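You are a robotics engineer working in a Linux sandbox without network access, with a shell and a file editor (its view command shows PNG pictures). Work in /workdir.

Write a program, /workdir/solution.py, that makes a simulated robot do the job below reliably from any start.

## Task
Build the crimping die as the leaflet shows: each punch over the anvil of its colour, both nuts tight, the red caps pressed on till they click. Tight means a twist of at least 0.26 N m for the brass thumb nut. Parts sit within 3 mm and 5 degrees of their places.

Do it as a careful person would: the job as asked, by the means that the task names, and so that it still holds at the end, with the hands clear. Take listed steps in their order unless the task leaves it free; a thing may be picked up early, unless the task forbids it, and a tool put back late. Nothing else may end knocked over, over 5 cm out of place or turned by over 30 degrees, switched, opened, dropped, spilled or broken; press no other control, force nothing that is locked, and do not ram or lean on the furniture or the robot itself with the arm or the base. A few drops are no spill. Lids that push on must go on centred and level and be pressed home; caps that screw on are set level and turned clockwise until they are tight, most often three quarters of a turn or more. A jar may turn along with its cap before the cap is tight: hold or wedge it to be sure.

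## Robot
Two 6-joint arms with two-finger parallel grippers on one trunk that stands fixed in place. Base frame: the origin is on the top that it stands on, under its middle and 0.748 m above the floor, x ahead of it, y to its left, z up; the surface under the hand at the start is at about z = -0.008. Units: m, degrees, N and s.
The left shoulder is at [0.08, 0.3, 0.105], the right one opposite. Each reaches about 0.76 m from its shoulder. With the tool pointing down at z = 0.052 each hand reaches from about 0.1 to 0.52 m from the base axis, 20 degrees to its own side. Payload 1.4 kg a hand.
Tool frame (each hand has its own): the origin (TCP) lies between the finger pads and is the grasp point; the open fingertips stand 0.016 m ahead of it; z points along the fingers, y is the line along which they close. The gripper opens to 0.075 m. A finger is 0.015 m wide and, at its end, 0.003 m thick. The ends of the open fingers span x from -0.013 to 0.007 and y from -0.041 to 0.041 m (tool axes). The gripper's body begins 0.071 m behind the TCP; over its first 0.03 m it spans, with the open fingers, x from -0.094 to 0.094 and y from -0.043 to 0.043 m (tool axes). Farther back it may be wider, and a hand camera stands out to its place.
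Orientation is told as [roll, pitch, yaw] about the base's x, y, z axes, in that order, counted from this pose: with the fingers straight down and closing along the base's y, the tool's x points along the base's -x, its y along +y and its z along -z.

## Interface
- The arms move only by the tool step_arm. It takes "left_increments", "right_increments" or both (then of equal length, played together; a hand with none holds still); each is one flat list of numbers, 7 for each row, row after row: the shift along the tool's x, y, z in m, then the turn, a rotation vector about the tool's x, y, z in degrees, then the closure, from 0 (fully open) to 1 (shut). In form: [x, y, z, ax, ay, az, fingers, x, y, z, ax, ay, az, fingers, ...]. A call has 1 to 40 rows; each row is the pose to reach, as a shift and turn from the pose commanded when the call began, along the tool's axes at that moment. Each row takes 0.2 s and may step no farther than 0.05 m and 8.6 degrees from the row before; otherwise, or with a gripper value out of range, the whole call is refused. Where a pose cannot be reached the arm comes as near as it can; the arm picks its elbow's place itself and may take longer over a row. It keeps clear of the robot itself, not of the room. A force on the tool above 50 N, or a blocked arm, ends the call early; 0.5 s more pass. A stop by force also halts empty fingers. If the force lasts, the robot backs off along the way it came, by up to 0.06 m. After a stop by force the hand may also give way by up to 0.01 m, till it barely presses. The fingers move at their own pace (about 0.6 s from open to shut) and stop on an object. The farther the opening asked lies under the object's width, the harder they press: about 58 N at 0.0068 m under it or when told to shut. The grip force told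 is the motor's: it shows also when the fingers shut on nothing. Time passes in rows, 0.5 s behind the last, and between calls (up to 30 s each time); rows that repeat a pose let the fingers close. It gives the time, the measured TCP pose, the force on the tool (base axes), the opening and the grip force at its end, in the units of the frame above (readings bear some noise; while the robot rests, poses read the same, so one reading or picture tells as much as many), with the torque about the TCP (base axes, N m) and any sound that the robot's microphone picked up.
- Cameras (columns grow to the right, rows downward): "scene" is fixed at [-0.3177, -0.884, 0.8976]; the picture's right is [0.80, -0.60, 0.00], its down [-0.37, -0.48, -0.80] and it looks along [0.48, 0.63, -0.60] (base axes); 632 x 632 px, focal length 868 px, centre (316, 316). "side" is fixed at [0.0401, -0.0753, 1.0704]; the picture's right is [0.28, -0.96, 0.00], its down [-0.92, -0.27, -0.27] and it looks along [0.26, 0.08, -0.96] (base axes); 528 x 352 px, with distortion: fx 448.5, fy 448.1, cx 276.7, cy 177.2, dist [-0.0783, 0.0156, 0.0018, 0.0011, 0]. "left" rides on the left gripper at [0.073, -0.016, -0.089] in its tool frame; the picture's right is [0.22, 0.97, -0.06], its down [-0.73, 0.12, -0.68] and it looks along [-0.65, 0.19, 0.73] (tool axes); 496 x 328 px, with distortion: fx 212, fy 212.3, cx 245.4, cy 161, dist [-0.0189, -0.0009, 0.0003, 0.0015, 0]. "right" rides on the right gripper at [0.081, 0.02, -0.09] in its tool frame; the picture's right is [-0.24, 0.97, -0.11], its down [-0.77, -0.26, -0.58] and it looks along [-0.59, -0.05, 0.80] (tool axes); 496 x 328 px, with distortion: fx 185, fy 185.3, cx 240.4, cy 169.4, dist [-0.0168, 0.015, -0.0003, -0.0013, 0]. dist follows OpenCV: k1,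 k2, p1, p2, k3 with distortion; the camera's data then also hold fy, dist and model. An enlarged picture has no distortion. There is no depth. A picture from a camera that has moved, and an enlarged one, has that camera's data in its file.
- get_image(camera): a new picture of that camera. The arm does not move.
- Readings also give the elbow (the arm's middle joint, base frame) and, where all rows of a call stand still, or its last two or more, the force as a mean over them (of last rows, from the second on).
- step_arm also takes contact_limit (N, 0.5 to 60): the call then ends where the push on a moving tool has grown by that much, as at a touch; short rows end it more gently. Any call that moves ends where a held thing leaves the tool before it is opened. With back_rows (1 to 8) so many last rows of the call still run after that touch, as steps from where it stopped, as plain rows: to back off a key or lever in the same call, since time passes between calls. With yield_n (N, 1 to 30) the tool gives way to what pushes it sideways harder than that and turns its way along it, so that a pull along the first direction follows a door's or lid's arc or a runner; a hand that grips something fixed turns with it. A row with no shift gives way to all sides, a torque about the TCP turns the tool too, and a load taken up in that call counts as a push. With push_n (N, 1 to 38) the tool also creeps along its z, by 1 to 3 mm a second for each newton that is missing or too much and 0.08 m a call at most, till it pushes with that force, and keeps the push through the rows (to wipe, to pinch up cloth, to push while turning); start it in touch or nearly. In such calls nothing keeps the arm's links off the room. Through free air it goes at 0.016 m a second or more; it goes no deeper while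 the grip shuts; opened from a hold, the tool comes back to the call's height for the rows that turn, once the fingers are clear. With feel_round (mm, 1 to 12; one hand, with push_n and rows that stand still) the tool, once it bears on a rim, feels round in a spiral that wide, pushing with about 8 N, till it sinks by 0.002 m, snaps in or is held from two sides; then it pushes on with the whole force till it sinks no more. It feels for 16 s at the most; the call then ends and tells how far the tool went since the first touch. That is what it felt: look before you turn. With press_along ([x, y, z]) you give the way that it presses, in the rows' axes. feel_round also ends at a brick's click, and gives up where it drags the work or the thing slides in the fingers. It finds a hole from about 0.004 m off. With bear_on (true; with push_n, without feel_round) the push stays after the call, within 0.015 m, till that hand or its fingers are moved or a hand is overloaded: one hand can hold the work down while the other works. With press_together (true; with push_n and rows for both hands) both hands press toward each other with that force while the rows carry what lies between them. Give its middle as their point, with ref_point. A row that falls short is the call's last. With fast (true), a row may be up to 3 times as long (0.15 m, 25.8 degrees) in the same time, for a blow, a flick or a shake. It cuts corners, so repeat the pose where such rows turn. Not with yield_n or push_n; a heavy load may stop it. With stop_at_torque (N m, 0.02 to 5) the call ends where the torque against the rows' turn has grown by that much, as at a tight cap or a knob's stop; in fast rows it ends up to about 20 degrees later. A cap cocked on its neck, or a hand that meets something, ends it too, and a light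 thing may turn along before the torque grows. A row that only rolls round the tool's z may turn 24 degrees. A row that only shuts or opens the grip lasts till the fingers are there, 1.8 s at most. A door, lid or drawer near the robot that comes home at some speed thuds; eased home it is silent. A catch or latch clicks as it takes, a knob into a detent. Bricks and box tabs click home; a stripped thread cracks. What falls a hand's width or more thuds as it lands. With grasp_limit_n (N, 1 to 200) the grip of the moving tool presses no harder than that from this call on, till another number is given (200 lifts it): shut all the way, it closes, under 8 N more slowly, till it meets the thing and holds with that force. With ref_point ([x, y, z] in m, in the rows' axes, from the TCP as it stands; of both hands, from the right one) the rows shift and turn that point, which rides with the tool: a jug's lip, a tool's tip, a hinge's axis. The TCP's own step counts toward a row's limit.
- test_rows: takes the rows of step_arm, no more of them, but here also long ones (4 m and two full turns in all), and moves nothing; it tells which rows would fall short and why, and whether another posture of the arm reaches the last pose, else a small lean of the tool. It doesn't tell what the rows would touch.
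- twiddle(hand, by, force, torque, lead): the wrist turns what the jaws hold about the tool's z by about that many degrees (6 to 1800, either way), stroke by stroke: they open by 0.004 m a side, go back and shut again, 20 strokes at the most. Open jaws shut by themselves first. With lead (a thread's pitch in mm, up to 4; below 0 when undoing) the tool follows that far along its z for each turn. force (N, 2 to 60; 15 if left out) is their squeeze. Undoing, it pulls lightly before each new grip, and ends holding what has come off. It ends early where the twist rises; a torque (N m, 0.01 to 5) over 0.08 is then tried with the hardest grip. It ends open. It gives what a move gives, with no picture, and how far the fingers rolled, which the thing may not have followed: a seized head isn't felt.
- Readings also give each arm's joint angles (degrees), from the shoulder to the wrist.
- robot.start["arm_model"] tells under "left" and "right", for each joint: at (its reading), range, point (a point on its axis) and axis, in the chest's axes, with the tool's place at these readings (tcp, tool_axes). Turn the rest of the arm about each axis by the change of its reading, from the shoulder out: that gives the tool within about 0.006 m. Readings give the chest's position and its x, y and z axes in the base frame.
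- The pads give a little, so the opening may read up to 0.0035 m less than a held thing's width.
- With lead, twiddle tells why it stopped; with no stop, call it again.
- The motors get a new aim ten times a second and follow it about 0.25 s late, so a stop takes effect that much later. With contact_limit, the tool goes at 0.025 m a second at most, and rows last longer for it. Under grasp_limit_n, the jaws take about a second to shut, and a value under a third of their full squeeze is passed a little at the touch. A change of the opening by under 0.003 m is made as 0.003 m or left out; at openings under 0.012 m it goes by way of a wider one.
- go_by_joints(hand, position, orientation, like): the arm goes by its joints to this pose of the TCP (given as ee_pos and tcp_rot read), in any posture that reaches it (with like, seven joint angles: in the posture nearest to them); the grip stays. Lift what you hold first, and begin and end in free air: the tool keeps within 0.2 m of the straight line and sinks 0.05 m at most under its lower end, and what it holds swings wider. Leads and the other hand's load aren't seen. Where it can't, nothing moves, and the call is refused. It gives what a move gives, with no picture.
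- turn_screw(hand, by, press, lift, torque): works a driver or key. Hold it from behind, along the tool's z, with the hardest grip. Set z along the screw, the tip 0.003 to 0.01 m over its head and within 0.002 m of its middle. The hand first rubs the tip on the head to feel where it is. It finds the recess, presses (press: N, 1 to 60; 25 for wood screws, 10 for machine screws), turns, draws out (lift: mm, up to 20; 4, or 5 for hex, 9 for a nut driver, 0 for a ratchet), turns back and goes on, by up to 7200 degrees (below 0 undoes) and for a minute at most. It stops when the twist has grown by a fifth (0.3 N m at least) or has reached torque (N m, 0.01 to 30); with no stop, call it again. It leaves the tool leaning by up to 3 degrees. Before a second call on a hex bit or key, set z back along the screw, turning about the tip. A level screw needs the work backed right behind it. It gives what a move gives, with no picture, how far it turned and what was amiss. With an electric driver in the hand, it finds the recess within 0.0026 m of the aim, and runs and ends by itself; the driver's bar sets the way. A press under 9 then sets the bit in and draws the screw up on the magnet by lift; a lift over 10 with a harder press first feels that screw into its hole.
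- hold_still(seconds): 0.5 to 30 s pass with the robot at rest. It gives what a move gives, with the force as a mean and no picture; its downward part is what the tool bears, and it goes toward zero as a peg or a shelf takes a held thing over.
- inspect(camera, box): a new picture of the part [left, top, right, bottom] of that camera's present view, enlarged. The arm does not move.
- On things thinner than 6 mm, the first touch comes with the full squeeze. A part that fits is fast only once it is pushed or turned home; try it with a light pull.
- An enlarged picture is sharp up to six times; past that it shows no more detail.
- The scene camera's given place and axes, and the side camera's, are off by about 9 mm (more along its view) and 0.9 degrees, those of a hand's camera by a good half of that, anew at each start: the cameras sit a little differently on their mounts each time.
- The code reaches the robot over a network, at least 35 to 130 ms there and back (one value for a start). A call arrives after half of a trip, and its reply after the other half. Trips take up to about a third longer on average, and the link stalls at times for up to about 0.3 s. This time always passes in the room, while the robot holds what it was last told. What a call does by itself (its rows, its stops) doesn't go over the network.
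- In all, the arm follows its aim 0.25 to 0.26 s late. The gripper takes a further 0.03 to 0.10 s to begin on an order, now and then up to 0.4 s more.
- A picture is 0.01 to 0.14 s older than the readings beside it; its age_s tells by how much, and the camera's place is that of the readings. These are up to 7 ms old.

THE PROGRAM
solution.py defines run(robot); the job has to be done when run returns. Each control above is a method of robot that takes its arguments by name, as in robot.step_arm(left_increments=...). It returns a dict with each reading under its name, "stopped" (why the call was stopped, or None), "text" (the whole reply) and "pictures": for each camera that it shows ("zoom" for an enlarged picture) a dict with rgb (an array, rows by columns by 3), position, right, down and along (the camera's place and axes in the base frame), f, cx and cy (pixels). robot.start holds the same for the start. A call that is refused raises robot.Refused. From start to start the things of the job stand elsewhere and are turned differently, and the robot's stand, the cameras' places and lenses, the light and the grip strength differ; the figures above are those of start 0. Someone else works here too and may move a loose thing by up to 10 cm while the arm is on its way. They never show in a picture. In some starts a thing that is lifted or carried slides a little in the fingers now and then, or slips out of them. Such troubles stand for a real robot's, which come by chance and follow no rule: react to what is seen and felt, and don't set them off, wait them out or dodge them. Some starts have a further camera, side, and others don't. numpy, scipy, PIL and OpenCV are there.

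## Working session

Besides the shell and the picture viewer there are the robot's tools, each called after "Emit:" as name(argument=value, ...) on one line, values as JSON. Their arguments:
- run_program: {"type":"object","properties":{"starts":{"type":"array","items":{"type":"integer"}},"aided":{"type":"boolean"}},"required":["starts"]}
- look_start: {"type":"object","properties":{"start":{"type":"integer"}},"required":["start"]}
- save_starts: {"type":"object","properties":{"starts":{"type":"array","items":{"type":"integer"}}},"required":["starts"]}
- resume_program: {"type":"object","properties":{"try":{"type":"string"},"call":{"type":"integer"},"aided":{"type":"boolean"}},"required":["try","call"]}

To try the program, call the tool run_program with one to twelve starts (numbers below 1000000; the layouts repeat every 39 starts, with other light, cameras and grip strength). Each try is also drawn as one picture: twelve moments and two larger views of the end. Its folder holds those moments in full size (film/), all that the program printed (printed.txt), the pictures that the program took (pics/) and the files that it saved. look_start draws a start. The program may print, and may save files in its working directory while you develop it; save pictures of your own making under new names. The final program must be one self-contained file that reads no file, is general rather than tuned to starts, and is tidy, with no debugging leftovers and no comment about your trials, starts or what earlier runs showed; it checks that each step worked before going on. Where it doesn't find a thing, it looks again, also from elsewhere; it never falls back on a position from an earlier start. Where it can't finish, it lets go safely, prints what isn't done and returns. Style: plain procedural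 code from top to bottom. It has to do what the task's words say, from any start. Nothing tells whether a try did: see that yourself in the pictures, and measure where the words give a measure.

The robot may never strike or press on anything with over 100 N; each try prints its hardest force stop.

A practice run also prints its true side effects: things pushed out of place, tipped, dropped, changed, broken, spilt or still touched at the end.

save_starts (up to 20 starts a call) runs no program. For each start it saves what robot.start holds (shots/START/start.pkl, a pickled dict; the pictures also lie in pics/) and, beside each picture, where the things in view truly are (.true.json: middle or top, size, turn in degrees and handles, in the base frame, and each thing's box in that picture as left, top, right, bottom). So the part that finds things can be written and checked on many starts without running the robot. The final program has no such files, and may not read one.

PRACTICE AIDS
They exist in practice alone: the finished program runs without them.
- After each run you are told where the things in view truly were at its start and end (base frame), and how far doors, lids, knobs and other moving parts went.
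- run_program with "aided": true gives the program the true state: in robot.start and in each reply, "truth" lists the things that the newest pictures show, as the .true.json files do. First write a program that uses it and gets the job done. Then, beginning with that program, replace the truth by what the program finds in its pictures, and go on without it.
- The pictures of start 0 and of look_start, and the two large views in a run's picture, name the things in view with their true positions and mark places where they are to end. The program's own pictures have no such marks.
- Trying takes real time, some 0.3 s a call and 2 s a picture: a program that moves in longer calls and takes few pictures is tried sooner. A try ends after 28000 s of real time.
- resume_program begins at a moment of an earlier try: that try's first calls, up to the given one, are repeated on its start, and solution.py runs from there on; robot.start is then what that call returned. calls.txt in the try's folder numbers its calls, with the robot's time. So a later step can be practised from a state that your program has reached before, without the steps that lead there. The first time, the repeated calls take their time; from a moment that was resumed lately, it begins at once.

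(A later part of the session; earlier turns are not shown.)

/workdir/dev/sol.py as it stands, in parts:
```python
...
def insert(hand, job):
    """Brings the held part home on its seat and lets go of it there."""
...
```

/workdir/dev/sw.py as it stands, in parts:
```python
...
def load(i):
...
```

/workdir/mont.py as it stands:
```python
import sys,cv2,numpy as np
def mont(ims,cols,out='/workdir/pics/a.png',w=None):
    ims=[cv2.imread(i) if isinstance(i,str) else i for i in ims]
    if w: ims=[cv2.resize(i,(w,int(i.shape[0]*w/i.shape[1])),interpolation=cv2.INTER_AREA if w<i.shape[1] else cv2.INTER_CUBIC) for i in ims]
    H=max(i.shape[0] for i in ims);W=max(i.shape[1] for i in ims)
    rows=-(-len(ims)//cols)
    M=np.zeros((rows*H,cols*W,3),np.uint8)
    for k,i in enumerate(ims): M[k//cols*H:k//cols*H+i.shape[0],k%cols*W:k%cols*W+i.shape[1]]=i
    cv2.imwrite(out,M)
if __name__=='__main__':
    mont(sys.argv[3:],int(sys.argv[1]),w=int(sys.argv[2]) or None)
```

Emit:
run_program(starts=[27,28,29,30,31,32])

```text
start 27: the program ran to its end; ended at 1041 s after 861 calls; force stops 0; side effects: none; picture: runs/059_start27/film.png
truly, at the start (base frame, m): die shoe middle [0.291, -0.034, 0.039], turned -76.0 degrees; black anvil middle [0.281, -0.178, 0.007], turned -145.0 degrees; black punch middle [0.456, -0.179, 0.018], turned 135.0 degrees; gold anvil middle [0.281, 0.265, 0.007], turned 76.0 degrees; gold punch middle [0.152, -0.127, 0.011], turned 31.0 degrees; white terminal guide middle [0.079, 0.134, 0.0], turned 141.0 degrees; stop collar middle [0.364, 0.206, 0.0], turned -89.0 degrees; green die spring middle [0.222, 0.159, 0.008], turned 67.0 degrees; stop collar middle [0.132, 0.037, 0.0], turned 105.0 degrees; green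 die spring middle [0.229, 0.276, 0.008], turned 180.0 degrees; blue punch plate middle [0.406, 0.088, 0.012], turned 94.0 degrees; clamp bridge middle [0.181, -0.415, 0.005], turned 19.0 degrees; brass thumb nut middle [0.195, -0.027, 0.0], turned 69.0 degrees; red pillar cap middle [0.27, -0.336, -0.002], turned -155.0 degrees; brass thumb nut middle [0.403, -0.379, 0.0], turned 112.0 degrees; red pillar cap middle [0.369, -0.475, -0.002], turned -105.0 degrees
truly, at the end (base frame, m): die shoe middle [0.291, -0.034, 0.039], turned -76.0 degrees; gold anvil middle [0.294, -0.047, 0.018], turned -76.0 degrees; gold punch middle [0.294, -0.047, 0.066], turned 103.0 degrees; white terminal guide middle [0.259, -0.042, 0.019], turned 104.0 degrees; stop collar middle [0.275, 0.029, 0.019], turned -116.0 degrees; green die spring middle [0.275, 0.029, 0.044], turned 52.0 degrees; stop collar middle [0.306, -0.097, 0.019], turned 76.0 degrees; green die spring middle [0.306, -0.097, 0.044], turned 104.0 degrees; blue punch plate middle [0.291, -0.034, 0.08], turned 103.0 degrees; clamp bridge middle [0.29, -0.034, 0.089], turned 103.0 degrees; brass thumb nut middle [0.299, -0.067, 0.101], turned -2.0 degrees; red pillar cap middle [0.306, -0.097, 0.086], turned 153.0 degrees; brass thumb nut middle [0.283, 0.0, 0.101], turned 171.0 degrees; red pillar cap middle [0.275, 0.029, 0.086], turned 36.0 degrees; wooden punch block middle [0.434, -0.229, 0.01], turned -79.0 degrees
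The die is built.

start 28: the program ran to its end; ended at 1266 s after 920 calls; force stops 0; side effects: none; picture: runs/059_start28/film.png
truly, at the start (base frame, m): die shoe middle [0.36, -0.178, 0.044], turned -63.0 degrees; black anvil middle [0.049, -0.112, 0.011], turned 105.0 degrees; black punch middle [0.239, -0.224, 0.015], turned 43.0 degrees; gold anvil middle [0.371, 0.021, 0.011], turned 88.0 degrees; gold punch middle [0.4, -0.315, 0.015], turned -53.0 degrees; white terminal guide middle [0.28, -0.061, 0.004], turned 162.0 degrees; stop collar middle [0.592, -0.296, 0.004], turned -26.0 degrees; green die spring middle [0.151, 0.23, 0.012], turned 5.0 degrees; stop collar middle [0.195, 0.092, 0.004], turned 110.0 degrees; green die spring middle [0.216, 0.022, 0.012], turned -112.0 degrees; blue punch plate middle [0.323, 0.17, 0.016], turned 124.0 degrees; clamp bridge middle [0.418, -0.508, 0.009], turned -4.0 degrees; brass thumb nut middle [0.22, -0.326, 0.004], turned 74.0 degrees; red pillar cap middle [0.492, -0.072, 0.002], turned -6.0 degrees; brass thumb nut middle [0.532, -0.403, 0.004], turned -123.0 degrees; red pillar cap middle [0.3, -0.01, 0.002], turned -26.0 degrees
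truly, at the end (base frame, m): die shoe middle [0.36, -0.178, 0.044], turned -63.0 degrees; black anvil middle [0.353, -0.165, 0.023], turned 117.0 degrees; black punch middle [0.353, -0.165, 0.072], turned -63.0 degrees; gold anvil middle [0.366, -0.19, 0.023], turned 117.0 degrees; gold punch middle [0.366, -0.19, 0.072], turned 116.0 degrees; white terminal guide middle [0.33, -0.192, 0.024], turned 116.0 degrees; stop collar middle [0.389, -0.237, 0.024], turned 16.0 degrees; green die spring middle [0.39, -0.238, 0.049], turned -45.0 degrees; stop collar middle [0.329, -0.118, 0.024], turned 63.0 degrees; green die spring middle [0.33, -0.118, 0.049], turned 173.0 degrees; blue punch plate middle [0.36, -0.178, 0.086], turned -64.0 degrees; clamp bridge middle [0.36, -0.177, 0.095], turned -64.0 degrees; brass thumb nut middle [0.344, -0.146, 0.108], turned 60.0 degrees; red pillar cap middle [0.389, -0.237, 0.092], turned -82.0 degrees; brass thumb nut middle [0.375, -0.209, 0.108], turned -56.0 degrees; red pillar cap middle [0.33, -0.118, 0.092], turned 34.0 degrees
The die is built.

start 29: the program ran to its end; ended at 1102 s after 860 calls; force stops 0; side effects: none; picture: runs/059_start29/film.png
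truly, at the start (base frame, m): die shoe middle [0.183, -0.143, 0.047], turned 103.0 degrees; black anvil middle [0.294, 0.3, 0.012], turned -27.0 degrees; black punch middle [0.39, -0.213, 0.016], turned 65.0 degrees; gold anvil middle [0.404, 0.149, 0.012], turned 0.0 degrees; gold punch middle [0.482, -0.43, 0.016], turned -7.0 degrees; white terminal guide middle [0.279, 0.069, 0.004], turned -16.0 degrees; stop collar middle [0.231, 0.151, 0.004], turned 149.0 degrees; green die spring middle [0.483, -0.069, 0.013], turned 61.0 degrees; stop collar middle [0.274, -0.003, 0.004], turned -45.0 degrees; green die spring middle [0.308, -0.069, 0.013], turned -92.0 degrees; blue punch plate middle [0.421, -0.073, 0.017], turned 94.0 degrees; clamp bridge middle [0.309, -0.292, 0.01], turned -179.0 degrees; brass thumb nut middle [0.315, -0.156, 0.004], turned 14.0 degrees; red pillar cap middle [0.226, -0.338, 0.002], turned 31.0 degrees; brass thumb nut middle [0.537, -0.451, 0.004], turned 136.0 degrees; red pillar cap middle [0.349, -0.382, 0.002], turned -21.0 degrees
truly, at the end (base frame, m): die shoe middle [0.182, -0.143, 0.047], turned 103.0 degrees; black anvil middle [0.186, -0.157, 0.024], turned -78.0 degrees; black punch middle [0.185, -0.157, 0.076], turned 102.0 degrees; gold anvil middle [0.18, -0.129, 0.024], turned -78.0 degrees; gold punch middle [0.179, -0.129, 0.076], turned 102.0 degrees; white terminal guide middle [0.217, -0.136, 0.025], turned -77.0 degrees; stop collar middle [0.167, -0.075, 0.025], turned 34.0 degrees; green die spring middle [0.167, -0.074, 0.052], turned -134.0 degrees; stop collar middle [0.198, -0.212, 0.025], turned -101.0 degrees; blue punch plate middle [0.182, -0.143, 0.091], turned 102.0 degrees; clamp bridge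 middle [0.182, -0.143, 0.1], turned -78.0 degrees; brass thumb nut middle [0.19, -0.18, 0.113], turned -48.0 degrees; red pillar cap middle [0.198, -0.212, 0.097], turned -17.0 degrees; brass thumb nut middle [0.175, -0.107, 0.113], turned 128.0 degrees; red pillar cap middle [0.167, -0.075, 0.097], turned 76.0 degrees; wooden punch block middle [0.44, -0.309, 0.015], turned -90.0 degrees
The die is built.

start 30: the program ran to its end; ended at 1357 s after 1189 calls; force stops 0; side effects: none; picture: runs/059_start30/film.png
truly, at the start (base frame, m): die shoe middle [0.327, 0.154, 0.045], turned 85.0 degrees; black anvil middle [0.489, 0.337, 0.012], turned -28.0 degrees; black punch middle [0.184, -0.16, 0.017], turned 179.0 degrees; gold anvil middle [0.17, 0.22, 0.012], turned 104.0 degrees; gold punch middle [0.347, -0.002, 0.017], turned -17.0 degrees; white terminal guide middle [0.207, 0.162, 0.005], turned 153.0 degrees; stop collar middle [0.24, 0.088, 0.005], turned 20.0 degrees; green die spring middle [0.336, 0.373, 0.013], turned -61.0 degrees; stop collar middle [0.317, 0.311, 0.005], turned -37.0 degrees; green die spring middle [0.156, 0.385, 0.013], turned -107.0 degrees; blue punch plate middle [0.442, 0.075, 0.017], turned -76.0 degrees; clamp bridge middle [0.454, -0.053, 0.01], turned -9.0 degrees; brass thumb nut middle [0.26, -0.061, 0.005], turned 168.0 degrees; red pillar cap middle [0.317, -0.325, 0.004], turned 92.0 degrees; brass thumb nut middle [0.3, -0.066, 0.005], turned -36.0 degrees; red pillar cap middle [0.31, -0.225, 0.004], turned -1.0 degrees
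truly, at the end (base frame, m): die shoe middle [0.327, 0.154, 0.045], turned 85.0 degrees; black anvil middle [0.326, 0.14, 0.024], turned -95.0 degrees; black punch middle [0.326, 0.14, 0.073], turned 84.0 degrees; gold anvil middle [0.328, 0.168, 0.024], turned 85.0 degrees; gold punch middle [0.329, 0.168, 0.073], turned -96.0 degrees; stop collar middle [0.333, 0.219, 0.025], turned 88.0 degrees; green die spring middle [0.321, 0.088, 0.05], turned -119.0 degrees; stop collar middle [0.322, 0.088, 0.025], turned -75.0 degrees; green die spring middle [0.334, 0.22, 0.05], turned 154.0 degrees; blue punch plate middle [0.327, 0.154, 0.087], turned -96.0 degrees; clamp bridge middle [0.327, 0.154, 0.095], turned -96.0 degrees; brass thumb nut middle [0.324, 0.119, 0.108], turned 67.0 degrees; red pillar cap middle [0.321, 0.088, 0.093], turned -172.0 degrees; brass thumb nut middle [0.331, 0.189, 0.108], turned -17.0 degrees; red pillar cap middle [0.333, 0.219, 0.093], turned -25.0 degrees; wooden punch block middle [0.481, -0.164, 0.037], turned 104.0 degrees
The die is built.

start 31: the program ran to its end; ended at 1260 s after 1006 calls; force stops 0; side effects: none; picture: runs/059_start31/film.png
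truly, at the start (base frame, m): die shoe middle [0.216, -0.21, 0.042], turned 6.0 degrees; black anvil middle [0.288, -0.034, 0.009], turned 123.0 degrees; black punch middle [0.227, -0.371, 0.013], turned -143.0 degrees; gold anvil middle [0.25, -0.097, 0.009], turned -69.0 degrees; gold punch middle [0.338, -0.172, 0.013], turned 135.0 degrees; white terminal guide middle [0.257, -0.503, 0.002], turned 92.0 degrees; stop collar middle [0.302, -0.355, 0.002], turned -172.0 degrees; green die spring middle [0.113, 0.122, 0.01], turned -35.0 degrees; stop collar middle [0.341, -0.027, 0.002], turned 49.0 degrees; green die spring middle [0.328, 0.055, 0.01], turned -140.0 degrees; blue punch plate middle [0.421, -0.045, 0.014], turned 70.0 degrees; clamp bridge middle [0.406, 0.059, 0.007], turned -159.0 degrees; brass thumb nut middle [0.377, -0.319, 0.002], turned 15.0 degrees; red pillar cap middle [0.333, 0.172, 0.0], turned 70.0 degrees; brass thumb nut middle [0.339, -0.267, 0.002], turned 125.0 degrees; red pillar cap middle [0.424, -0.495, 0.0], turned -81.0 degrees
truly, at the end (base frame, m): die shoe middle [0.216, -0.21, 0.042], turned 6.0 degrees; black anvil middle [0.203, -0.212, 0.021], turned -174.0 degrees; black punch middle [0.204, -0.212, 0.07], turned -174.0 degrees; gold anvil middle [0.23, -0.209, 0.021], turned -174.0 degrees; white terminal guide middle [0.22, -0.243, 0.022], turned 6.0 degrees; stop collar middle [0.282, -0.204, 0.022], turned -132.0 degrees; green die spring middle [0.283, -0.203, 0.047], turned -27.0 degrees; stop collar middle [0.15, -0.217, 0.022], turned 19.0 degrees; green die spring middle [0.15, -0.218, 0.047], turned -169.0 degrees; blue punch plate middle [0.217, -0.21, 0.084], turned 6.0 degrees; clamp bridge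 middle [0.218, -0.21, 0.093], turned -174.0 degrees; brass thumb nut middle [0.182, -0.214, 0.106], turned 125.0 degrees; red pillar cap middle [0.282, -0.203, 0.09], turned 17.0 degrees; brass thumb nut middle [0.252, -0.207, 0.106], turned -163.0 degrees; red pillar cap middle [0.151, -0.217, 0.09], turned -49.0 degrees; wooden punch block middle [0.498, -0.396, 0.012], turned -53.0 degrees
The die is built.

start 32: the program ran to its end; ended at 1135 s after 881 calls; force stops 0; side effects: none; picture: runs/059_start32/film.png
truly, at the start (base frame, m): die shoe middle [0.323, -0.126, 0.04], turned -78.0 degrees; black anvil middle [0.454, 0.053, 0.008], turned 144.0 degrees; black punch middle [0.179, -0.313, 0.012], turned 28.0 degrees; gold anvil middle [0.374, 0.197, 0.008], turned -87.0 degrees; gold punch middle [0.096, -0.436, 0.012], turned -178.0 degrees; white terminal guide middle [0.182, -0.064, 0.001], turned -81.0 degrees; stop collar middle [0.267, -0.425, 0.001], turned 21.0 degrees; green die spring middle [0.223, -0.189, 0.009], turned -135.0 degrees; stop collar middle [0.341, -0.473, 0.001], turned -64.0 degrees; green die spring middle [0.226, 0.06, 0.009], turned -84.0 degrees; blue punch plate middle [0.448, -0.207, 0.013], turned -92.0 degrees; clamp bridge middle [0.159, 0.166, 0.006], turned -19.0 degrees; brass thumb nut middle [0.285, 0.048, 0.001], turned 103.0 degrees; red pillar cap middle [0.4, -0.555, 0.0], turned 144.0 degrees; brass thumb nut middle [0.349, -0.302, 0.001], turned -100.0 degrees; red pillar cap middle [0.4, 0.019, 0.0], turned -98.0 degrees
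truly, at the end (base frame, m): die shoe middle [0.323, -0.126, 0.04], turned -78.0 degrees; black anvil middle [0.321, -0.113, 0.019], turned 102.0 degrees; black punch middle [0.32, -0.113, 0.066], turned 102.0 degrees; gold anvil middle [0.326, -0.138, 0.019], turned -78.0 degrees; gold punch middle [0.326, -0.139, 0.066], turned -79.0 degrees; white terminal guide middle [0.292, -0.132, 0.02], turned -78.0 degrees; stop collar middle [0.31, -0.064, 0.02], turned 108.0 degrees; green die spring middle [0.337, -0.188, 0.044], turned -150.0 degrees; stop collar middle [0.336, -0.188, 0.02], turned -22.0 degrees; green die spring middle [0.31, -0.064, 0.044], turned -102.0 degrees; blue punch plate middle [0.323, -0.126, 0.08], turned -78.0 degrees; clamp bridge middle [0.324, -0.126, 0.088], turned 101.0 degrees; brass thumb nut middle [0.317, -0.093, 0.1], turned -98.0 degrees; red pillar cap middle [0.31, -0.064, 0.085], turned -81.0 degrees; brass thumb nut middle [0.33, -0.158, 0.1], turned 139.0 degrees; red pillar cap middle [0.336, -0.188, 0.085], turned 173.0 degrees
The die is built.
```

```bash
cd /workdir; python3 -c "
import cv2;print(cv2.imread('runs/059_start27/film.png').shape)"; ls runs/059_start27/film
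```

```text
(1000, 1280, 3)
00_0s.png
01_31s.png
02_63s.png
03_103s.png
04_153s.png
05_234s.png
06_374s.png
07_513s.png
08_672s.png
09_784s.png
10_921s.png
11_1041s.png
```

View /workdir/runs/059_start27/film.png

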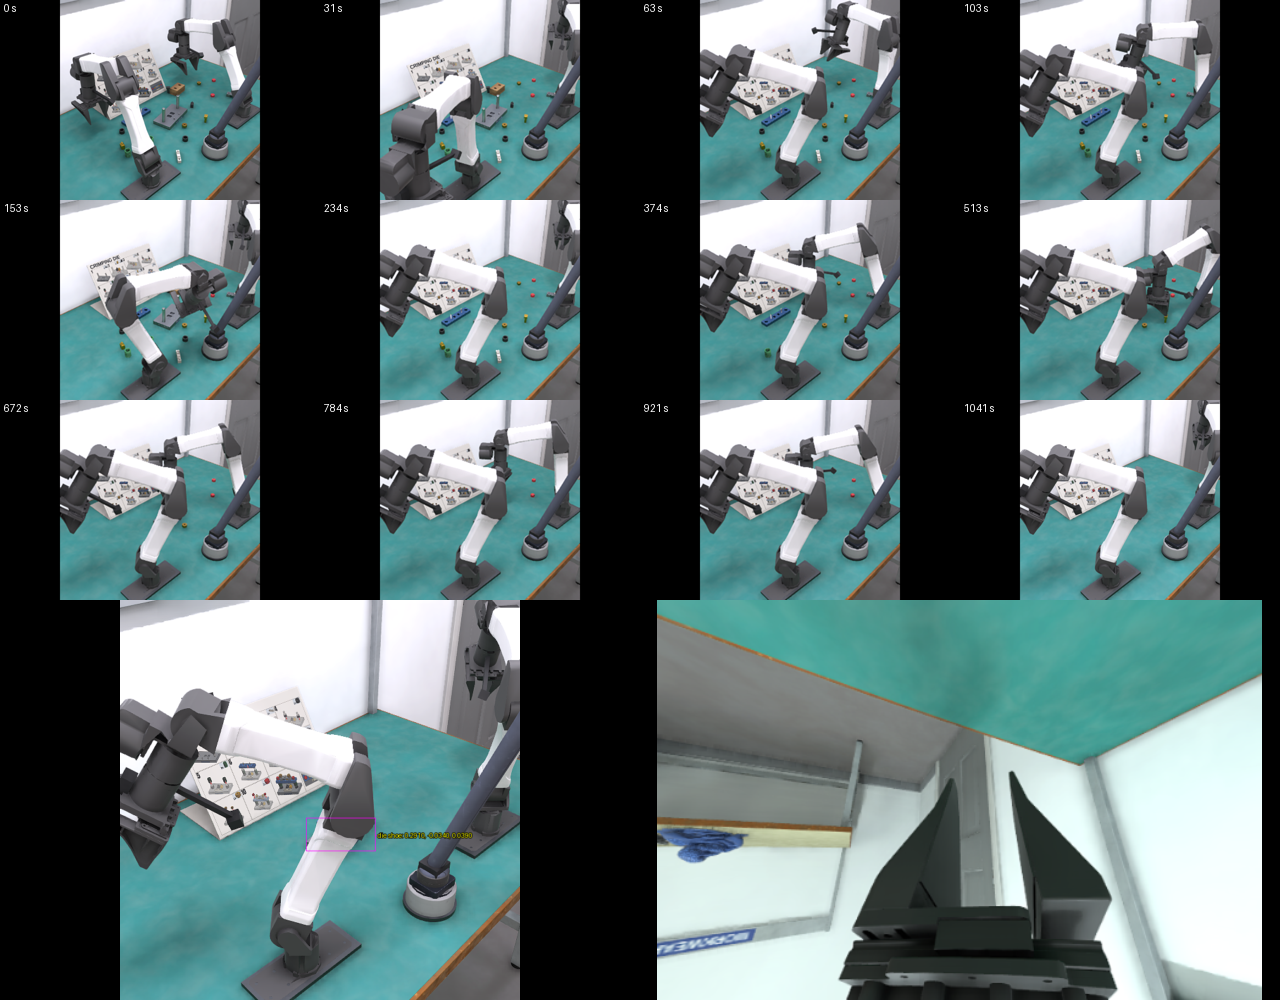

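```bash
cd /workdir && cat > dev/late.py <<'E'
import sys,glob,json;sys.path.insert(0,'/workdir')
from mont import mont
ims=[]
for r in sys.argv[1:]:
    fs=sorted(glob.glob(f'/workdir/runs/{r}/pics/*.png'),key=lambda s:int(s.split('/')[-1].split('_')[0]))[-62:]
    F=[json.load(open(f[:-3]+'json')) for f in fs];F=[j.get('f',j.get('focal_px',0)) for j in F]
    for a in range(0,60,15):
        ims.append(fs[min(range(a,a+15),key=lambda i:F[i])])
mont(ims,4,w=370)
E
python3 dev/late.py 059_start27 059_start29 059_start30 059_start31
```

```text
(no output)
```

View /workdir/pics/a.png

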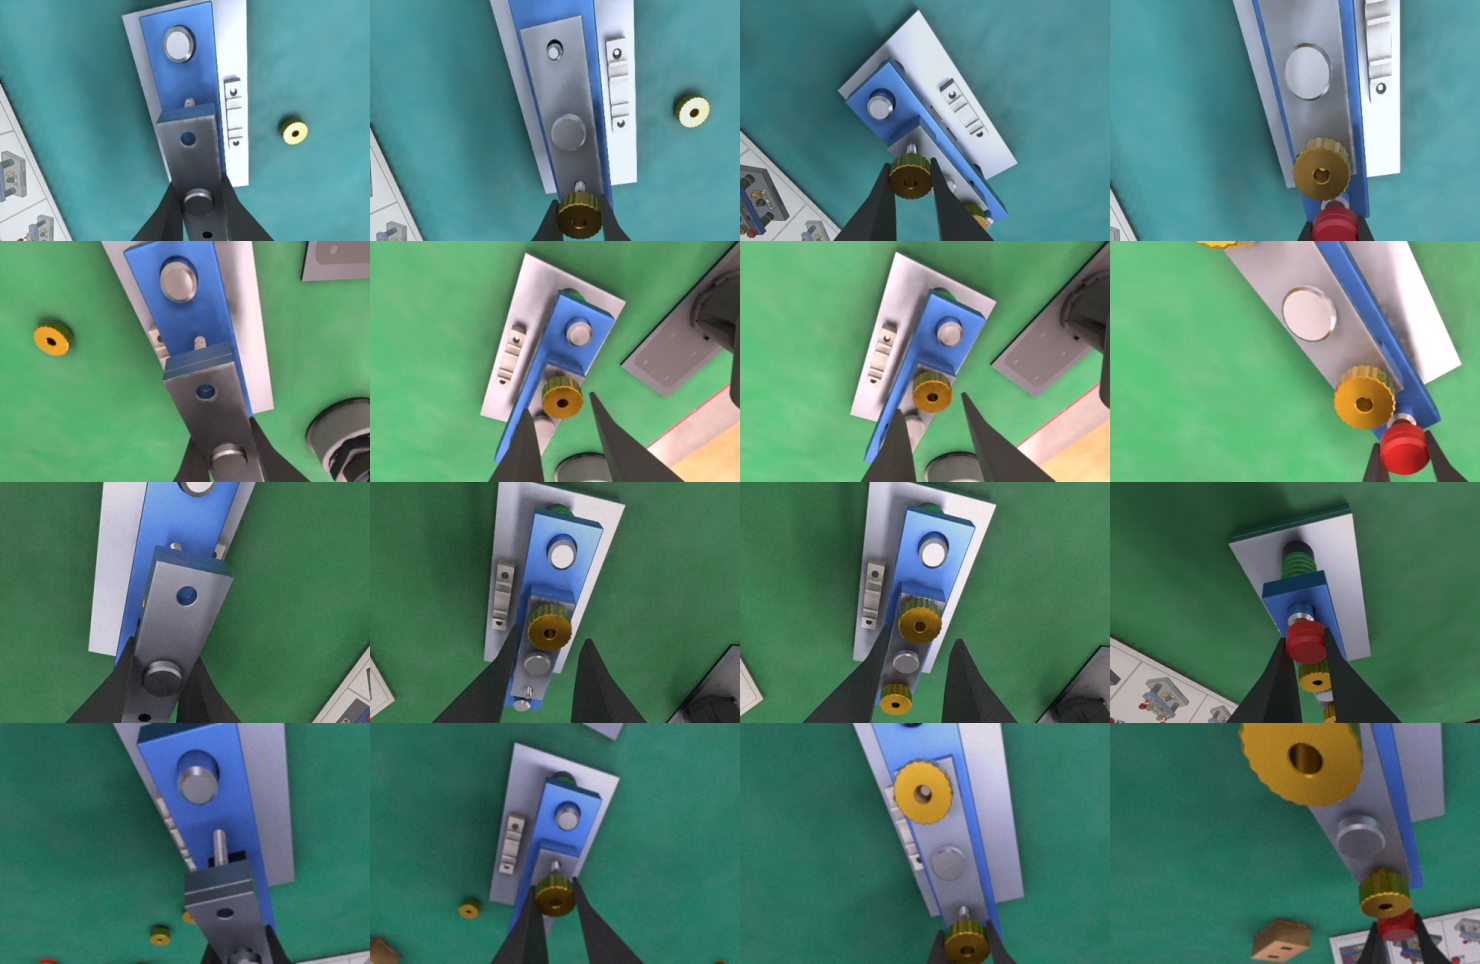

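Emit:
run_program(starts=[33,34,35,36,37,38])

```text
start 33: the program ran to its end; ended at 1175 s after 888 calls; force stops 0; side effects: none; picture: runs/060_start33/film.png
truly, at the start (base frame, m): die shoe middle [0.16, 0.044, 0.044], turned -98.0 degrees; black anvil middle [0.419, 0.133, 0.011], turned 18.0 degrees; black punch middle [0.396, 0.089, 0.016], turned -143.0 degrees; gold anvil middle [0.497, 0.185, 0.011], turned 62.0 degrees; gold punch middle [0.462, 0.0, 0.016], turned -179.0 degrees; white terminal guide middle [0.359, 0.065, 0.005], turned -85.0 degrees; stop collar middle [0.255, 0.029, 0.005], turned -114.0 degrees; green die spring middle [0.224, 0.486, 0.012], turned 101.0 degrees; stop collar middle [0.466, 0.341, 0.005], turned 160.0 degrees; green die spring middle [0.315, 0.384, 0.012], turned -118.0 degrees; blue punch plate middle [0.357, 0.201, 0.016], turned -86.0 degrees; clamp bridge middle [0.237, -0.209, 0.01], turned -139.0 degrees; brass thumb nut middle [0.273, -0.313, 0.005], turned -152.0 degrees; red pillar cap middle [0.195, -0.118, 0.003], turned -118.0 degrees; brass thumb nut middle [0.285, 0.147, 0.005], turned -170.0 degrees; red pillar cap middle [0.249, -0.029, 0.003], turned -169.0 degrees
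truly, at the end (base frame, m): die shoe middle [0.16, 0.044, 0.044], turned -98.0 degrees; black anvil middle [0.162, 0.057, 0.023], turned -98.0 degrees; black punch middle [0.163, 0.057, 0.071], turned 82.0 degrees; gold anvil middle [0.159, 0.031, 0.023], turned -98.0 degrees; gold punch middle [0.159, 0.031, 0.071], turned 81.0 degrees; white terminal guide middle [0.129, 0.049, 0.024], turned -98.0 degrees; stop collar middle [0.169, 0.108, 0.024], turned -124.0 degrees; green die spring middle [0.169, 0.109, 0.048], turned -12.0 degrees; stop collar middle [0.152, -0.02, 0.024], turned 69.0 degrees; green die spring middle [0.151, -0.02, 0.048], turned 139.0 degrees; blue punch plate middle [0.161, 0.044, 0.084], turned -99.0 degrees; clamp bridge middle [0.161, 0.044, 0.093], turned -98.0 degrees; brass thumb nut middle [0.155, 0.01, 0.105], turned -41.0 degrees; red pillar cap middle [0.17, 0.108, 0.09], turned -86.0 degrees; brass thumb nut middle [0.166, 0.078, 0.105], turned 124.0 degrees; red pillar cap middle [0.151, -0.02, 0.09], turned -173.0 degrees
The die is built.

start 34: the program ran to its end; ended at 1203 s after 933 calls; force stops 0; side effects: none; picture: runs/060_start34/film.png
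truly, at the start (base frame, m): die shoe middle [0.315, -0.094, 0.04], turned -91.0 degrees; black anvil middle [0.222, 0.069, 0.007], turned -42.0 degrees; black punch middle [0.362, -0.312, 0.011], turned 165.0 degrees; gold anvil middle [0.347, 0.04, 0.007], turned 40.0 degrees; gold punch middle [0.403, -0.401, 0.011], turned -32.0 degrees; white terminal guide middle [0.205, -0.03, 0.0], turned 23.0 degrees; stop collar middle [0.107, 0.151, 0.0], turned 2.0 degrees; green die spring middle [0.292, 0.145, 0.008], turned 101.0 degrees; stop collar middle [0.273, -0.543, 0.0], turned -10.0 degrees; green die spring middle [0.461, 0.237, 0.008], turned 35.0 degrees; blue punch plate middle [0.434, -0.044, 0.012], turned -75.0 degrees; clamp bridge middle [0.313, -0.231, 0.005], turned -161.0 degrees; brass thumb nut middle [0.275, 0.066, 0.0], turned -100.0 degrees; red pillar cap middle [0.329, 0.189, -0.002], turned 158.0 degrees; brass thumb nut middle [0.21, -0.226, 0.0], turned 96.0 degrees; red pillar cap middle [0.227, -0.134, -0.002], turned 4.0 degrees
truly, at the end (base frame, m): die shoe middle [0.314, -0.094, 0.04], turned -91.0 degrees; black anvil middle [0.315, -0.08, 0.019], turned -91.0 degrees; black punch middle [0.315, -0.081, 0.067], turned -92.0 degrees; gold anvil middle [0.314, -0.107, 0.019], turned 89.0 degrees; gold punch middle [0.314, -0.108, 0.067], turned 88.0 degrees; white terminal guide middle [0.282, -0.094, 0.02], turned 89.0 degrees; stop collar middle [0.313, -0.16, 0.02], turned 13.0 degrees; green die spring middle [0.313, -0.16, 0.045], turned 103.0 degrees; stop collar middle [0.316, -0.028, 0.02], turned 98.0 degrees; green die spring middle [0.316, -0.028, 0.045], turned -3.0 degrees; blue punch plate middle [0.314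, -0.094, 0.081], turned -92.0 degrees; clamp bridge middle [0.314, -0.094, 0.09], turned -93.0 degrees; brass thumb nut middle [0.313, -0.129, 0.102], turned 108.0 degrees; red pillar cap middle [0.313, -0.16, 0.087], turned -178.0 degrees; brass thumb nut middle [0.315, -0.06, 0.102], turned 70.0 degrees; red pillar cap middle [0.316, -0.028, 0.087], turned -4.0 degrees
The die is built.

start 35: the program ran to its end; ended at 1142 s after 882 calls; force stops 0; side effects: none; picture: runs/060_start35/film.png
truly, at the start (base frame, m): die shoe middle [0.305, -0.043, 0.048], turned -90.0 degrees; black anvil middle [0.459, 0.333, 0.015], turned -170.0 degrees; black punch middle [0.33, -0.368, 0.019], turned -17.0 degrees; gold anvil middle [0.303, 0.122, 0.015], turned -137.0 degrees; gold punch middle [0.223, -0.109, 0.019], turned -15.0 degrees; white terminal guide middle [0.388, 0.268, 0.008], turned 10.0 degrees; stop collar middle [0.372, 0.091, 0.008], turned 171.0 degrees; green die spring middle [0.432, 0.166, 0.016], turned -149.0 degrees; stop collar middle [0.299, 0.241, 0.008], turned 16.0 degrees; green die spring middle [0.27, 0.17, 0.016], turned 133.0 degrees; blue punch plate middle [0.199, 0.022, 0.02], turned 84.0 degrees; clamp bridge middle [0.217, -0.239, 0.013], turned -27.0 degrees; brass thumb nut middle [0.287, -0.175, 0.008], turned 4.0 degrees; red pillar cap middle [0.129, -0.163, 0.007], turned -120.0 degrees; brass thumb nut middle [0.334, -0.164, 0.008], turned 132.0 degrees; red pillar cap middle [0.404, 0.012, 0.007], turned -157.0 degrees
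truly, at the end (base frame, m): die shoe middle [0.305, -0.044, 0.048], turned -90.0 degrees; black anvil middle [0.305, -0.03, 0.027], turned 90.0 degrees; black punch middle [0.306, -0.03, 0.075], turned 90.0 degrees; gold anvil middle [0.306, -0.057, 0.027], turned -90.0 degrees; gold punch middle [0.305, -0.057, 0.075], turned -89.0 degrees; white terminal guide middle [0.273, -0.044, 0.028], turned -90.0 degrees; stop collar middle [0.305, 0.021, 0.028], turned -154.0 degrees; green die spring middle [0.305, 0.022, 0.052], turned 170.0 degrees; stop collar middle [0.306, -0.109, 0.028], turned 84.0 degrees; green die spring middle [0.305, -0.109, 0.052], turned 118.0 degrees; blue punch plate middle [0.305, -0.044, 0.089], turned 90.0 degrees; clamp bridge middle [0.306, -0.044, 0.097], turned 90.0 degrees; brass thumb nut middle [0.305, -0.009, 0.11], turned 54.0 degrees; red pillar cap middle [0.305, 0.021, 0.095], turned -68.0 degrees; brass thumb nut middle [0.305, -0.078, 0.11], turned -11.0 degrees; red pillar cap middle [0.306, -0.109, 0.095], turned -146.0 degrees
The die is built.

start 36: the program ran to its end; ended at 1070 s after 864 calls; force stops 0; side effects: none; picture: runs/060_start36/film.png
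truly, at the start (base frame, m): die shoe middle [0.264, -0.069, 0.044], turned -113.0 degrees; black anvil middle [0.346, 0.208, 0.011], turned 144.0 degrees; black punch middle [0.39, -0.334, 0.015], turned 68.0 degrees; gold anvil middle [0.132, 0.014, 0.011], turned 11.0 degrees; gold punch middle [0.416, -0.16, 0.015], turned -176.0 degrees; white terminal guide middle [0.221, 0.134, 0.004], turned 91.0 degrees; stop collar middle [0.3, -0.387, 0.004], turned -142.0 degrees; green die spring middle [0.362, 0.165, 0.012], turned 121.0 degrees; stop collar middle [0.396, -0.4, 0.004], turned -141.0 degrees; green die spring middle [0.271, 0.25, 0.012], turned 107.0 degrees; blue punch plate middle [0.419, -0.027, 0.016], turned 100.0 degrees; clamp bridge middle [0.222, -0.302, 0.009], turned -24.0 degrees; brass thumb nut middle [0.165, -0.068, 0.004], turned 160.0 degrees; red pillar cap middle [0.189, -0.229, 0.002], turned -35.0 degrees; brass thumb nut middle [0.274, 0.113, 0.004], turned 22.0 degrees; red pillar cap middle [0.549, 0.304, 0.002], turned -171.0 degrees
truly, at the end (base frame, m): die shoe middle [0.264, -0.069, 0.044], turned -113.0 degrees; black anvil middle [0.27, -0.057, 0.022], turned 67.0 degrees; black punch middle [0.27, -0.057, 0.071], turned 67.0 degrees; gold anvil middle [0.259, -0.082, 0.022], turned 67.0 degrees; gold punch middle [0.259, -0.082, 0.071], turned -114.0 degrees; white terminal guide middle [0.234, -0.057, 0.023], turned 66.0 degrees; stop collar middle [0.239, -0.129, 0.023], turned -61.0 degrees; green die spring middle [0.238, -0.129, 0.048], turned 79.0 degrees; stop collar middle [0.29, -0.01, 0.023], turned -47.0 degrees; green die spring middle [0.29, -0.009, 0.048], turned 65.0 degrees; blue punch plate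 middle [0.264, -0.069, 0.085], turned 66.0 degrees; clamp bridge middle [0.264, -0.07, 0.093], turned 67.0 degrees; brass thumb nut middle [0.278, -0.038, 0.106], turned -162.0 degrees; red pillar cap middle [0.29, -0.01, 0.09], turned 59.0 degrees; brass thumb nut middle [0.25, -0.101, 0.106], turned -103.0 degrees; red pillar cap middle [0.238, -0.129, 0.09], turned 93.0 degrees
The die is built.

start 37: the program ran to its end; ended at 1117 s after 855 calls; force stops 0; side effects: none; picture: runs/060_start37/film.png
truly, at the start (base frame, m): die shoe middle [0.208, 0.034, 0.038], turned -178.0 degrees; black anvil middle [0.35, -0.124, 0.006], turned -59.0 degrees; black punch middle [0.243, -0.119, 0.01], turned 75.0 degrees; gold anvil middle [0.261, -0.171, 0.006], turned 87.0 degrees; gold punch middle [0.416, -0.337, 0.01], turned -22.0 degrees; white terminal guide middle [0.143, -0.2, -0.001], turned 116.0 degrees; stop collar middle [0.22, -0.221, -0.001], turned -64.0 degrees; green die spring middle [0.355, 0.189, 0.007], turned 110.0 degrees; stop collar middle [0.23, -0.408, -0.001], turned -73.0 degrees; green die spring middle [0.139, 0.188, 0.007], turned 157.0 degrees; blue punch plate middle [0.402, -0.056, 0.011], turned 91.0 degrees; clamp bridge middle [0.449, 0.271, 0.004], turned 20.0 degrees; brass thumb nut middle [0.338, 0.255, -0.001], turned -142.0 degrees; red pillar cap middle [0.415, -0.433, -0.002], turned -83.0 degrees; brass thumb nut middle [0.291, 0.336, -0.001], turned -70.0 degrees; red pillar cap middle [0.492, -0.185, -0.002], turned -111.0 degrees
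truly, at the end (base frame, m): die shoe middle [0.208, 0.034, 0.038], turned -178.0 degrees; black anvil middle [0.222, 0.034, 0.017], turned 2.0 degrees; gold anvil middle [0.195, 0.034, 0.017], turned 2.0 degrees; gold punch middle [0.195, 0.034, 0.064], turned 1.0 degrees; white terminal guide middle [0.207, 0.066, 0.018], turned 2.0 degrees; stop collar middle [0.145, 0.032, 0.018], turned 11.0 degrees; green die spring middle [0.272, 0.037, 0.042], turned 74.0 degrees; stop collar middle [0.272, 0.036, 0.018], turned 18.0 degrees; green die spring middle [0.144, 0.032, 0.042], turned 101.0 degrees; blue punch plate middle [0.208, 0.034, 0.078], turned 2.0 degrees; clamp bridge middle [0.208, 0.035, 0.086], turned 2.0 degrees; brass thumb nut middle [0.174, 0.033, 0.098], turned -98.0 degrees; red pillar cap middle [0.272, 0.036, 0.084], turned -51.0 degrees; brass thumb nut middle [0.242, 0.035, 0.098], turned -56.0 degrees; red pillar cap middle [0.145, 0.032, 0.084], turned -10.0 degrees; wooden punch block middle [0.36, -0.261, 0.009], turned -104.0 degrees
The die is built.

start 38: the program ran to its end; ended at 1138 s after 912 calls; force stops 0; side effects: none; picture: runs/060_start38/film.png
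truly, at the start (base frame, m): die shoe middle [0.275, -0.106, 0.041], turned 17.0 degrees; black anvil middle [0.198, 0.165, 0.009], turned -132.0 degrees; black punch middle [0.189, -0.317, 0.013], turned 84.0 degrees; gold anvil middle [0.283, 0.112, 0.009], turned -23.0 degrees; gold punch middle [0.248, -0.436, 0.013], turned -155.0 degrees; white terminal guide middle [0.336, 0.093, 0.003], turned -151.0 degrees; stop collar middle [0.356, -0.188, 0.003], turned 82.0 degrees; green die spring middle [0.42, 0.19, 0.01], turned -47.0 degrees; stop collar middle [0.209, -0.01, 0.003], turned 88.0 degrees; green die spring middle [0.214, 0.052, 0.01], turned -130.0 degrees; blue punch plate middle [0.417, 0.042, 0.014], turned -104.0 degrees; clamp bridge middle [0.345, -0.319, 0.007], turned 37.0 degrees; brass thumb nut middle [0.404, -0.228, 0.003], turned -155.0 degrees; red pillar cap middle [0.13, 0.146, 0.001], turned 28.0 degrees; brass thumb nut middle [0.499, -0.249, 0.003], turned 91.0 degrees; red pillar cap middle [0.267, -0.207, 0.001], turned 52.0 degrees
truly, at the end (base frame, m): die shoe middle [0.275, -0.106, 0.041], turned 17.0 degrees; black anvil middle [0.262, -0.11, 0.02], turned -163.0 degrees; black punch middle [0.263, -0.11, 0.067], turned -163.0 degrees; gold anvil middle [0.287, -0.103, 0.02], turned 17.0 degrees; gold punch middle [0.287, -0.102, 0.067], turned -163.0 degrees; white terminal guide middle [0.285, -0.136, 0.021], turned -163.0 degrees; stop collar middle [0.335, -0.088, 0.021], turned 70.0 degrees; green die spring middle [0.336, -0.087, 0.045], turned -93.0 degrees; stop collar middle [0.215, -0.125, 0.021], turned 67.0 degrees; green die spring middle [0.214, -0.125, 0.045], turned -149.0 degrees; blue punch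 plate middle [0.275, -0.106, 0.081], turned -163.0 degrees; clamp bridge middle [0.275, -0.106, 0.089], turned 17.0 degrees; brass thumb nut middle [0.243, -0.116, 0.101], turned 5.0 degrees; red pillar cap middle [0.335, -0.088, 0.086], turned -5.0 degrees; brass thumb nut middle [0.307, -0.097, 0.101], turned -45.0 degrees; red pillar cap middle [0.215, -0.125, 0.086], turned 39.0 degrees
The die is built.
```

```bash
cd /workdir && cmp solution.py dev/final_059.py && echo same && wc solution.py && ls runs | tail -15 && cat dev/late.py && cat mont.py && ls runs/059_start27 runs/059_start27/film && ls runs/059_start27/pics | wc -l
```

```text
same
 1954 11882 91238 solution.py
057_start82
057_start83
058_start81
059_start27
059_start28
059_start29
059_start30
059_start31
059_start32
060_start33
060_start34
060_start35
060_start36
060_start37
060_start38
import sys,glob,json;sys.path.insert(0,'/workdir')
from mont import mont
ims=[]
for r in sys.argv[1:]:
    fs=sorted(glob.glob(f'/workdir/runs/{r}/pics/*.png'),key=lambda s:int(s.split('/')[-1].split('_')[0]))[-62:]
    F=[json.load(open(f[:-3]+'json')) for f in fs];F=[j.get('f',j.get('focal_px',0)) for j in F]
    for a in range(0,60,15):
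        ims.append(fs[min(range(a,a+15),key=lambda i:F[i])])
mont(ims,4,w=370)
import sys,cv2,numpy as np
def mont(ims,cols,out='/workdir/pics/a.png',w=None):
    ims=[cv2.imread(i) if isinstance(i,str) else i for i in ims]
    if w: ims=[cv2.resize(i,(w,int(i.shape[0]*w/i.shape[1])),interpolation=cv2.INTER_AREA if w<i.shape[1] else cv2.INTER_CUBIC) for i in ims]
    H=max(i.shape[0] for i in ims);W=max(i.shape[1] for i in ims)
    rows=-(-len(ims)//cols)
    M=np.zeros((rows*H,cols*W,3),np.uint8)
    for k,i in enumerate(ims): M[k//cols*H:k//cols*H+i.shape[0],k%cols*W:k%cols*W+i.shape[1]]=i
    cv2.imwrite(out,M)
if __name__=='__main__':
    mont(sys.argv[3:],int(sys.argv[1]),w=int(sys.argv[2]) or None)
runs/059_start27:
calls.txt
film
film.png
pics
printed.txt
solution.py

runs/059_start27/film:
00_0s.png
01_31s.png
02_63s.png
03_103s.png
04_153s.png
05_234s.png
06_374s.png
07_513s.png
08_672s.png
09_784s.png
10_921s.png
11_1041s.png
694
```

```bash
cd /workdir && python3 dev/late.py 059_start27 059_start29 059_start31 060_start37; ls runs/059_start27/pics | tail -8; cat runs/059_start27/printed.txt | tail -40
```

```text
903_zoom.json
903_zoom.png
904_zoom.json
904_zoom.png
905_zoom.json
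905_zoom.png
915_zoom.json
915_zoom.png
The die is built.
```

View /workdir/pics/a.png

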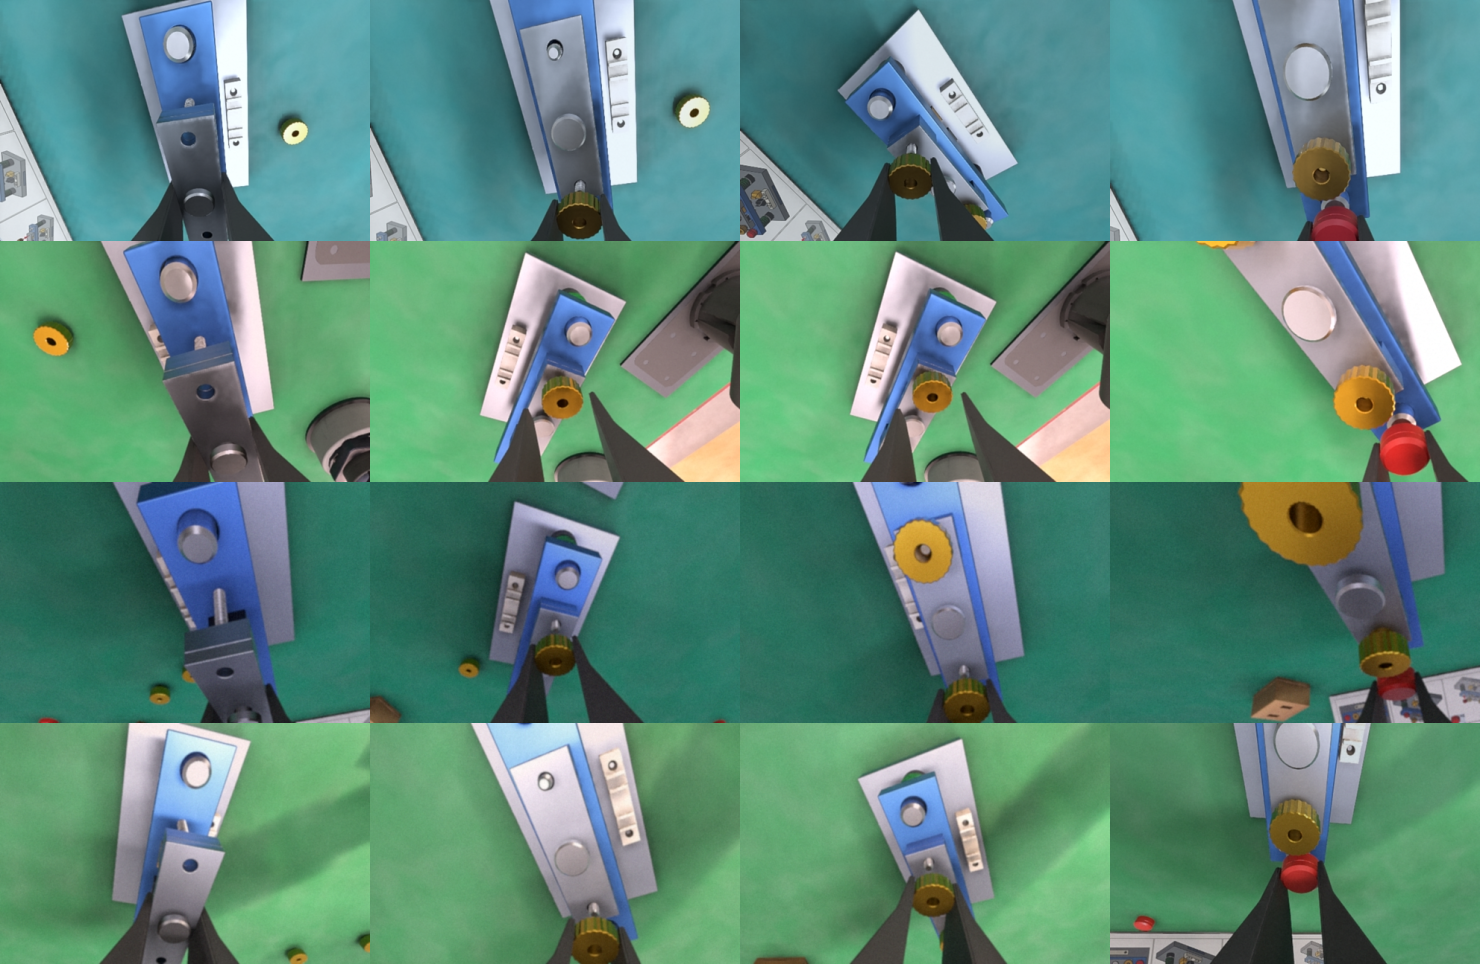

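```bash
cd /workdir && cat > dev/mid.py <<'E'
import sys,glob,json;sys.path.insert(0,'/workdir')
from mont import mont
r=sys.argv[1];a,b,n=map(int,sys.argv[2:5]);out=sys.argv[5]
fs=sorted(glob.glob(f'/workdir/runs/{r}/pics/*.png'),key=lambda s:int(s.split('/')[-1].split('_')[0]))
print(len(fs))
fs=fs[a:b:n]
print([f.split('/')[-1][:-4] for f in fs])
mont(fs,6,out=out,w=260)
E
python3 dev/mid.py 059_start27 -150 -54 2 pics/m27.png; python3 dev/mid.py 059_start29 -150 -54 2 pics/m29.png
```

```text
347
['317_zoom', '327_zoom', '332_zoom', '342_zoom', '345_zoom', '347_zoom', '359_zoom', '364_zoom', '366_zoom', '368_zoom', '371_zoom', '373_zoom', '375_zoom', '378_zoom', '380_zoom', '382_zoom', '387_zoom', '396_zoom', '399_zoom', '401_zoom', '418_zoom', '426_zoom', '430_zoom', '433_zoom', '447_zoom', '454_zoom', '461_zoom', '465_zoom', '468_zoom', '481_zoom', '486_zoom', '493_zoom', '497_zoom', '500_zoom', '514_zoom', '518_zoom', '528_zoom', '531_zoom', '533_zoom', '545_zoom', '554_zoom', '558_zoom', '561_zoom', '571_zoom', '576_zoom', '585_zoom', '588_zoom', '590_zoom']
326
['253_zoom', '257_zoom', '263_zoom', '269_zoom', '277_zoom', '282_zoom', '285_zoom', '296_zoom', '301_zoom', '310_zoom', '314_zoom', '316_zoom', '327_zoom', '335_zoom', '339_zoom', '343_zoom', '354_zoom', '362_zoom', '373_zoom', '376_zoom', '378_zoom', '395_zoom', '404_zoom', '409_zoom', '412_zoom', '428_zoom', '436_zoom', '446_zoom', '449_zoom', '451_zoom', '466_zoom', '475_zoom', '480_zoom', '483_zoom', '496_zoom', '500_zoom', '510_zoom', '513_zoom', '515_zoom', '526_zoom', '534_zoom', '539_zoom', '542_zoom', '552_zoom', '556_zoom', '566_zoom', '569_zoom', '571_zoom']
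```

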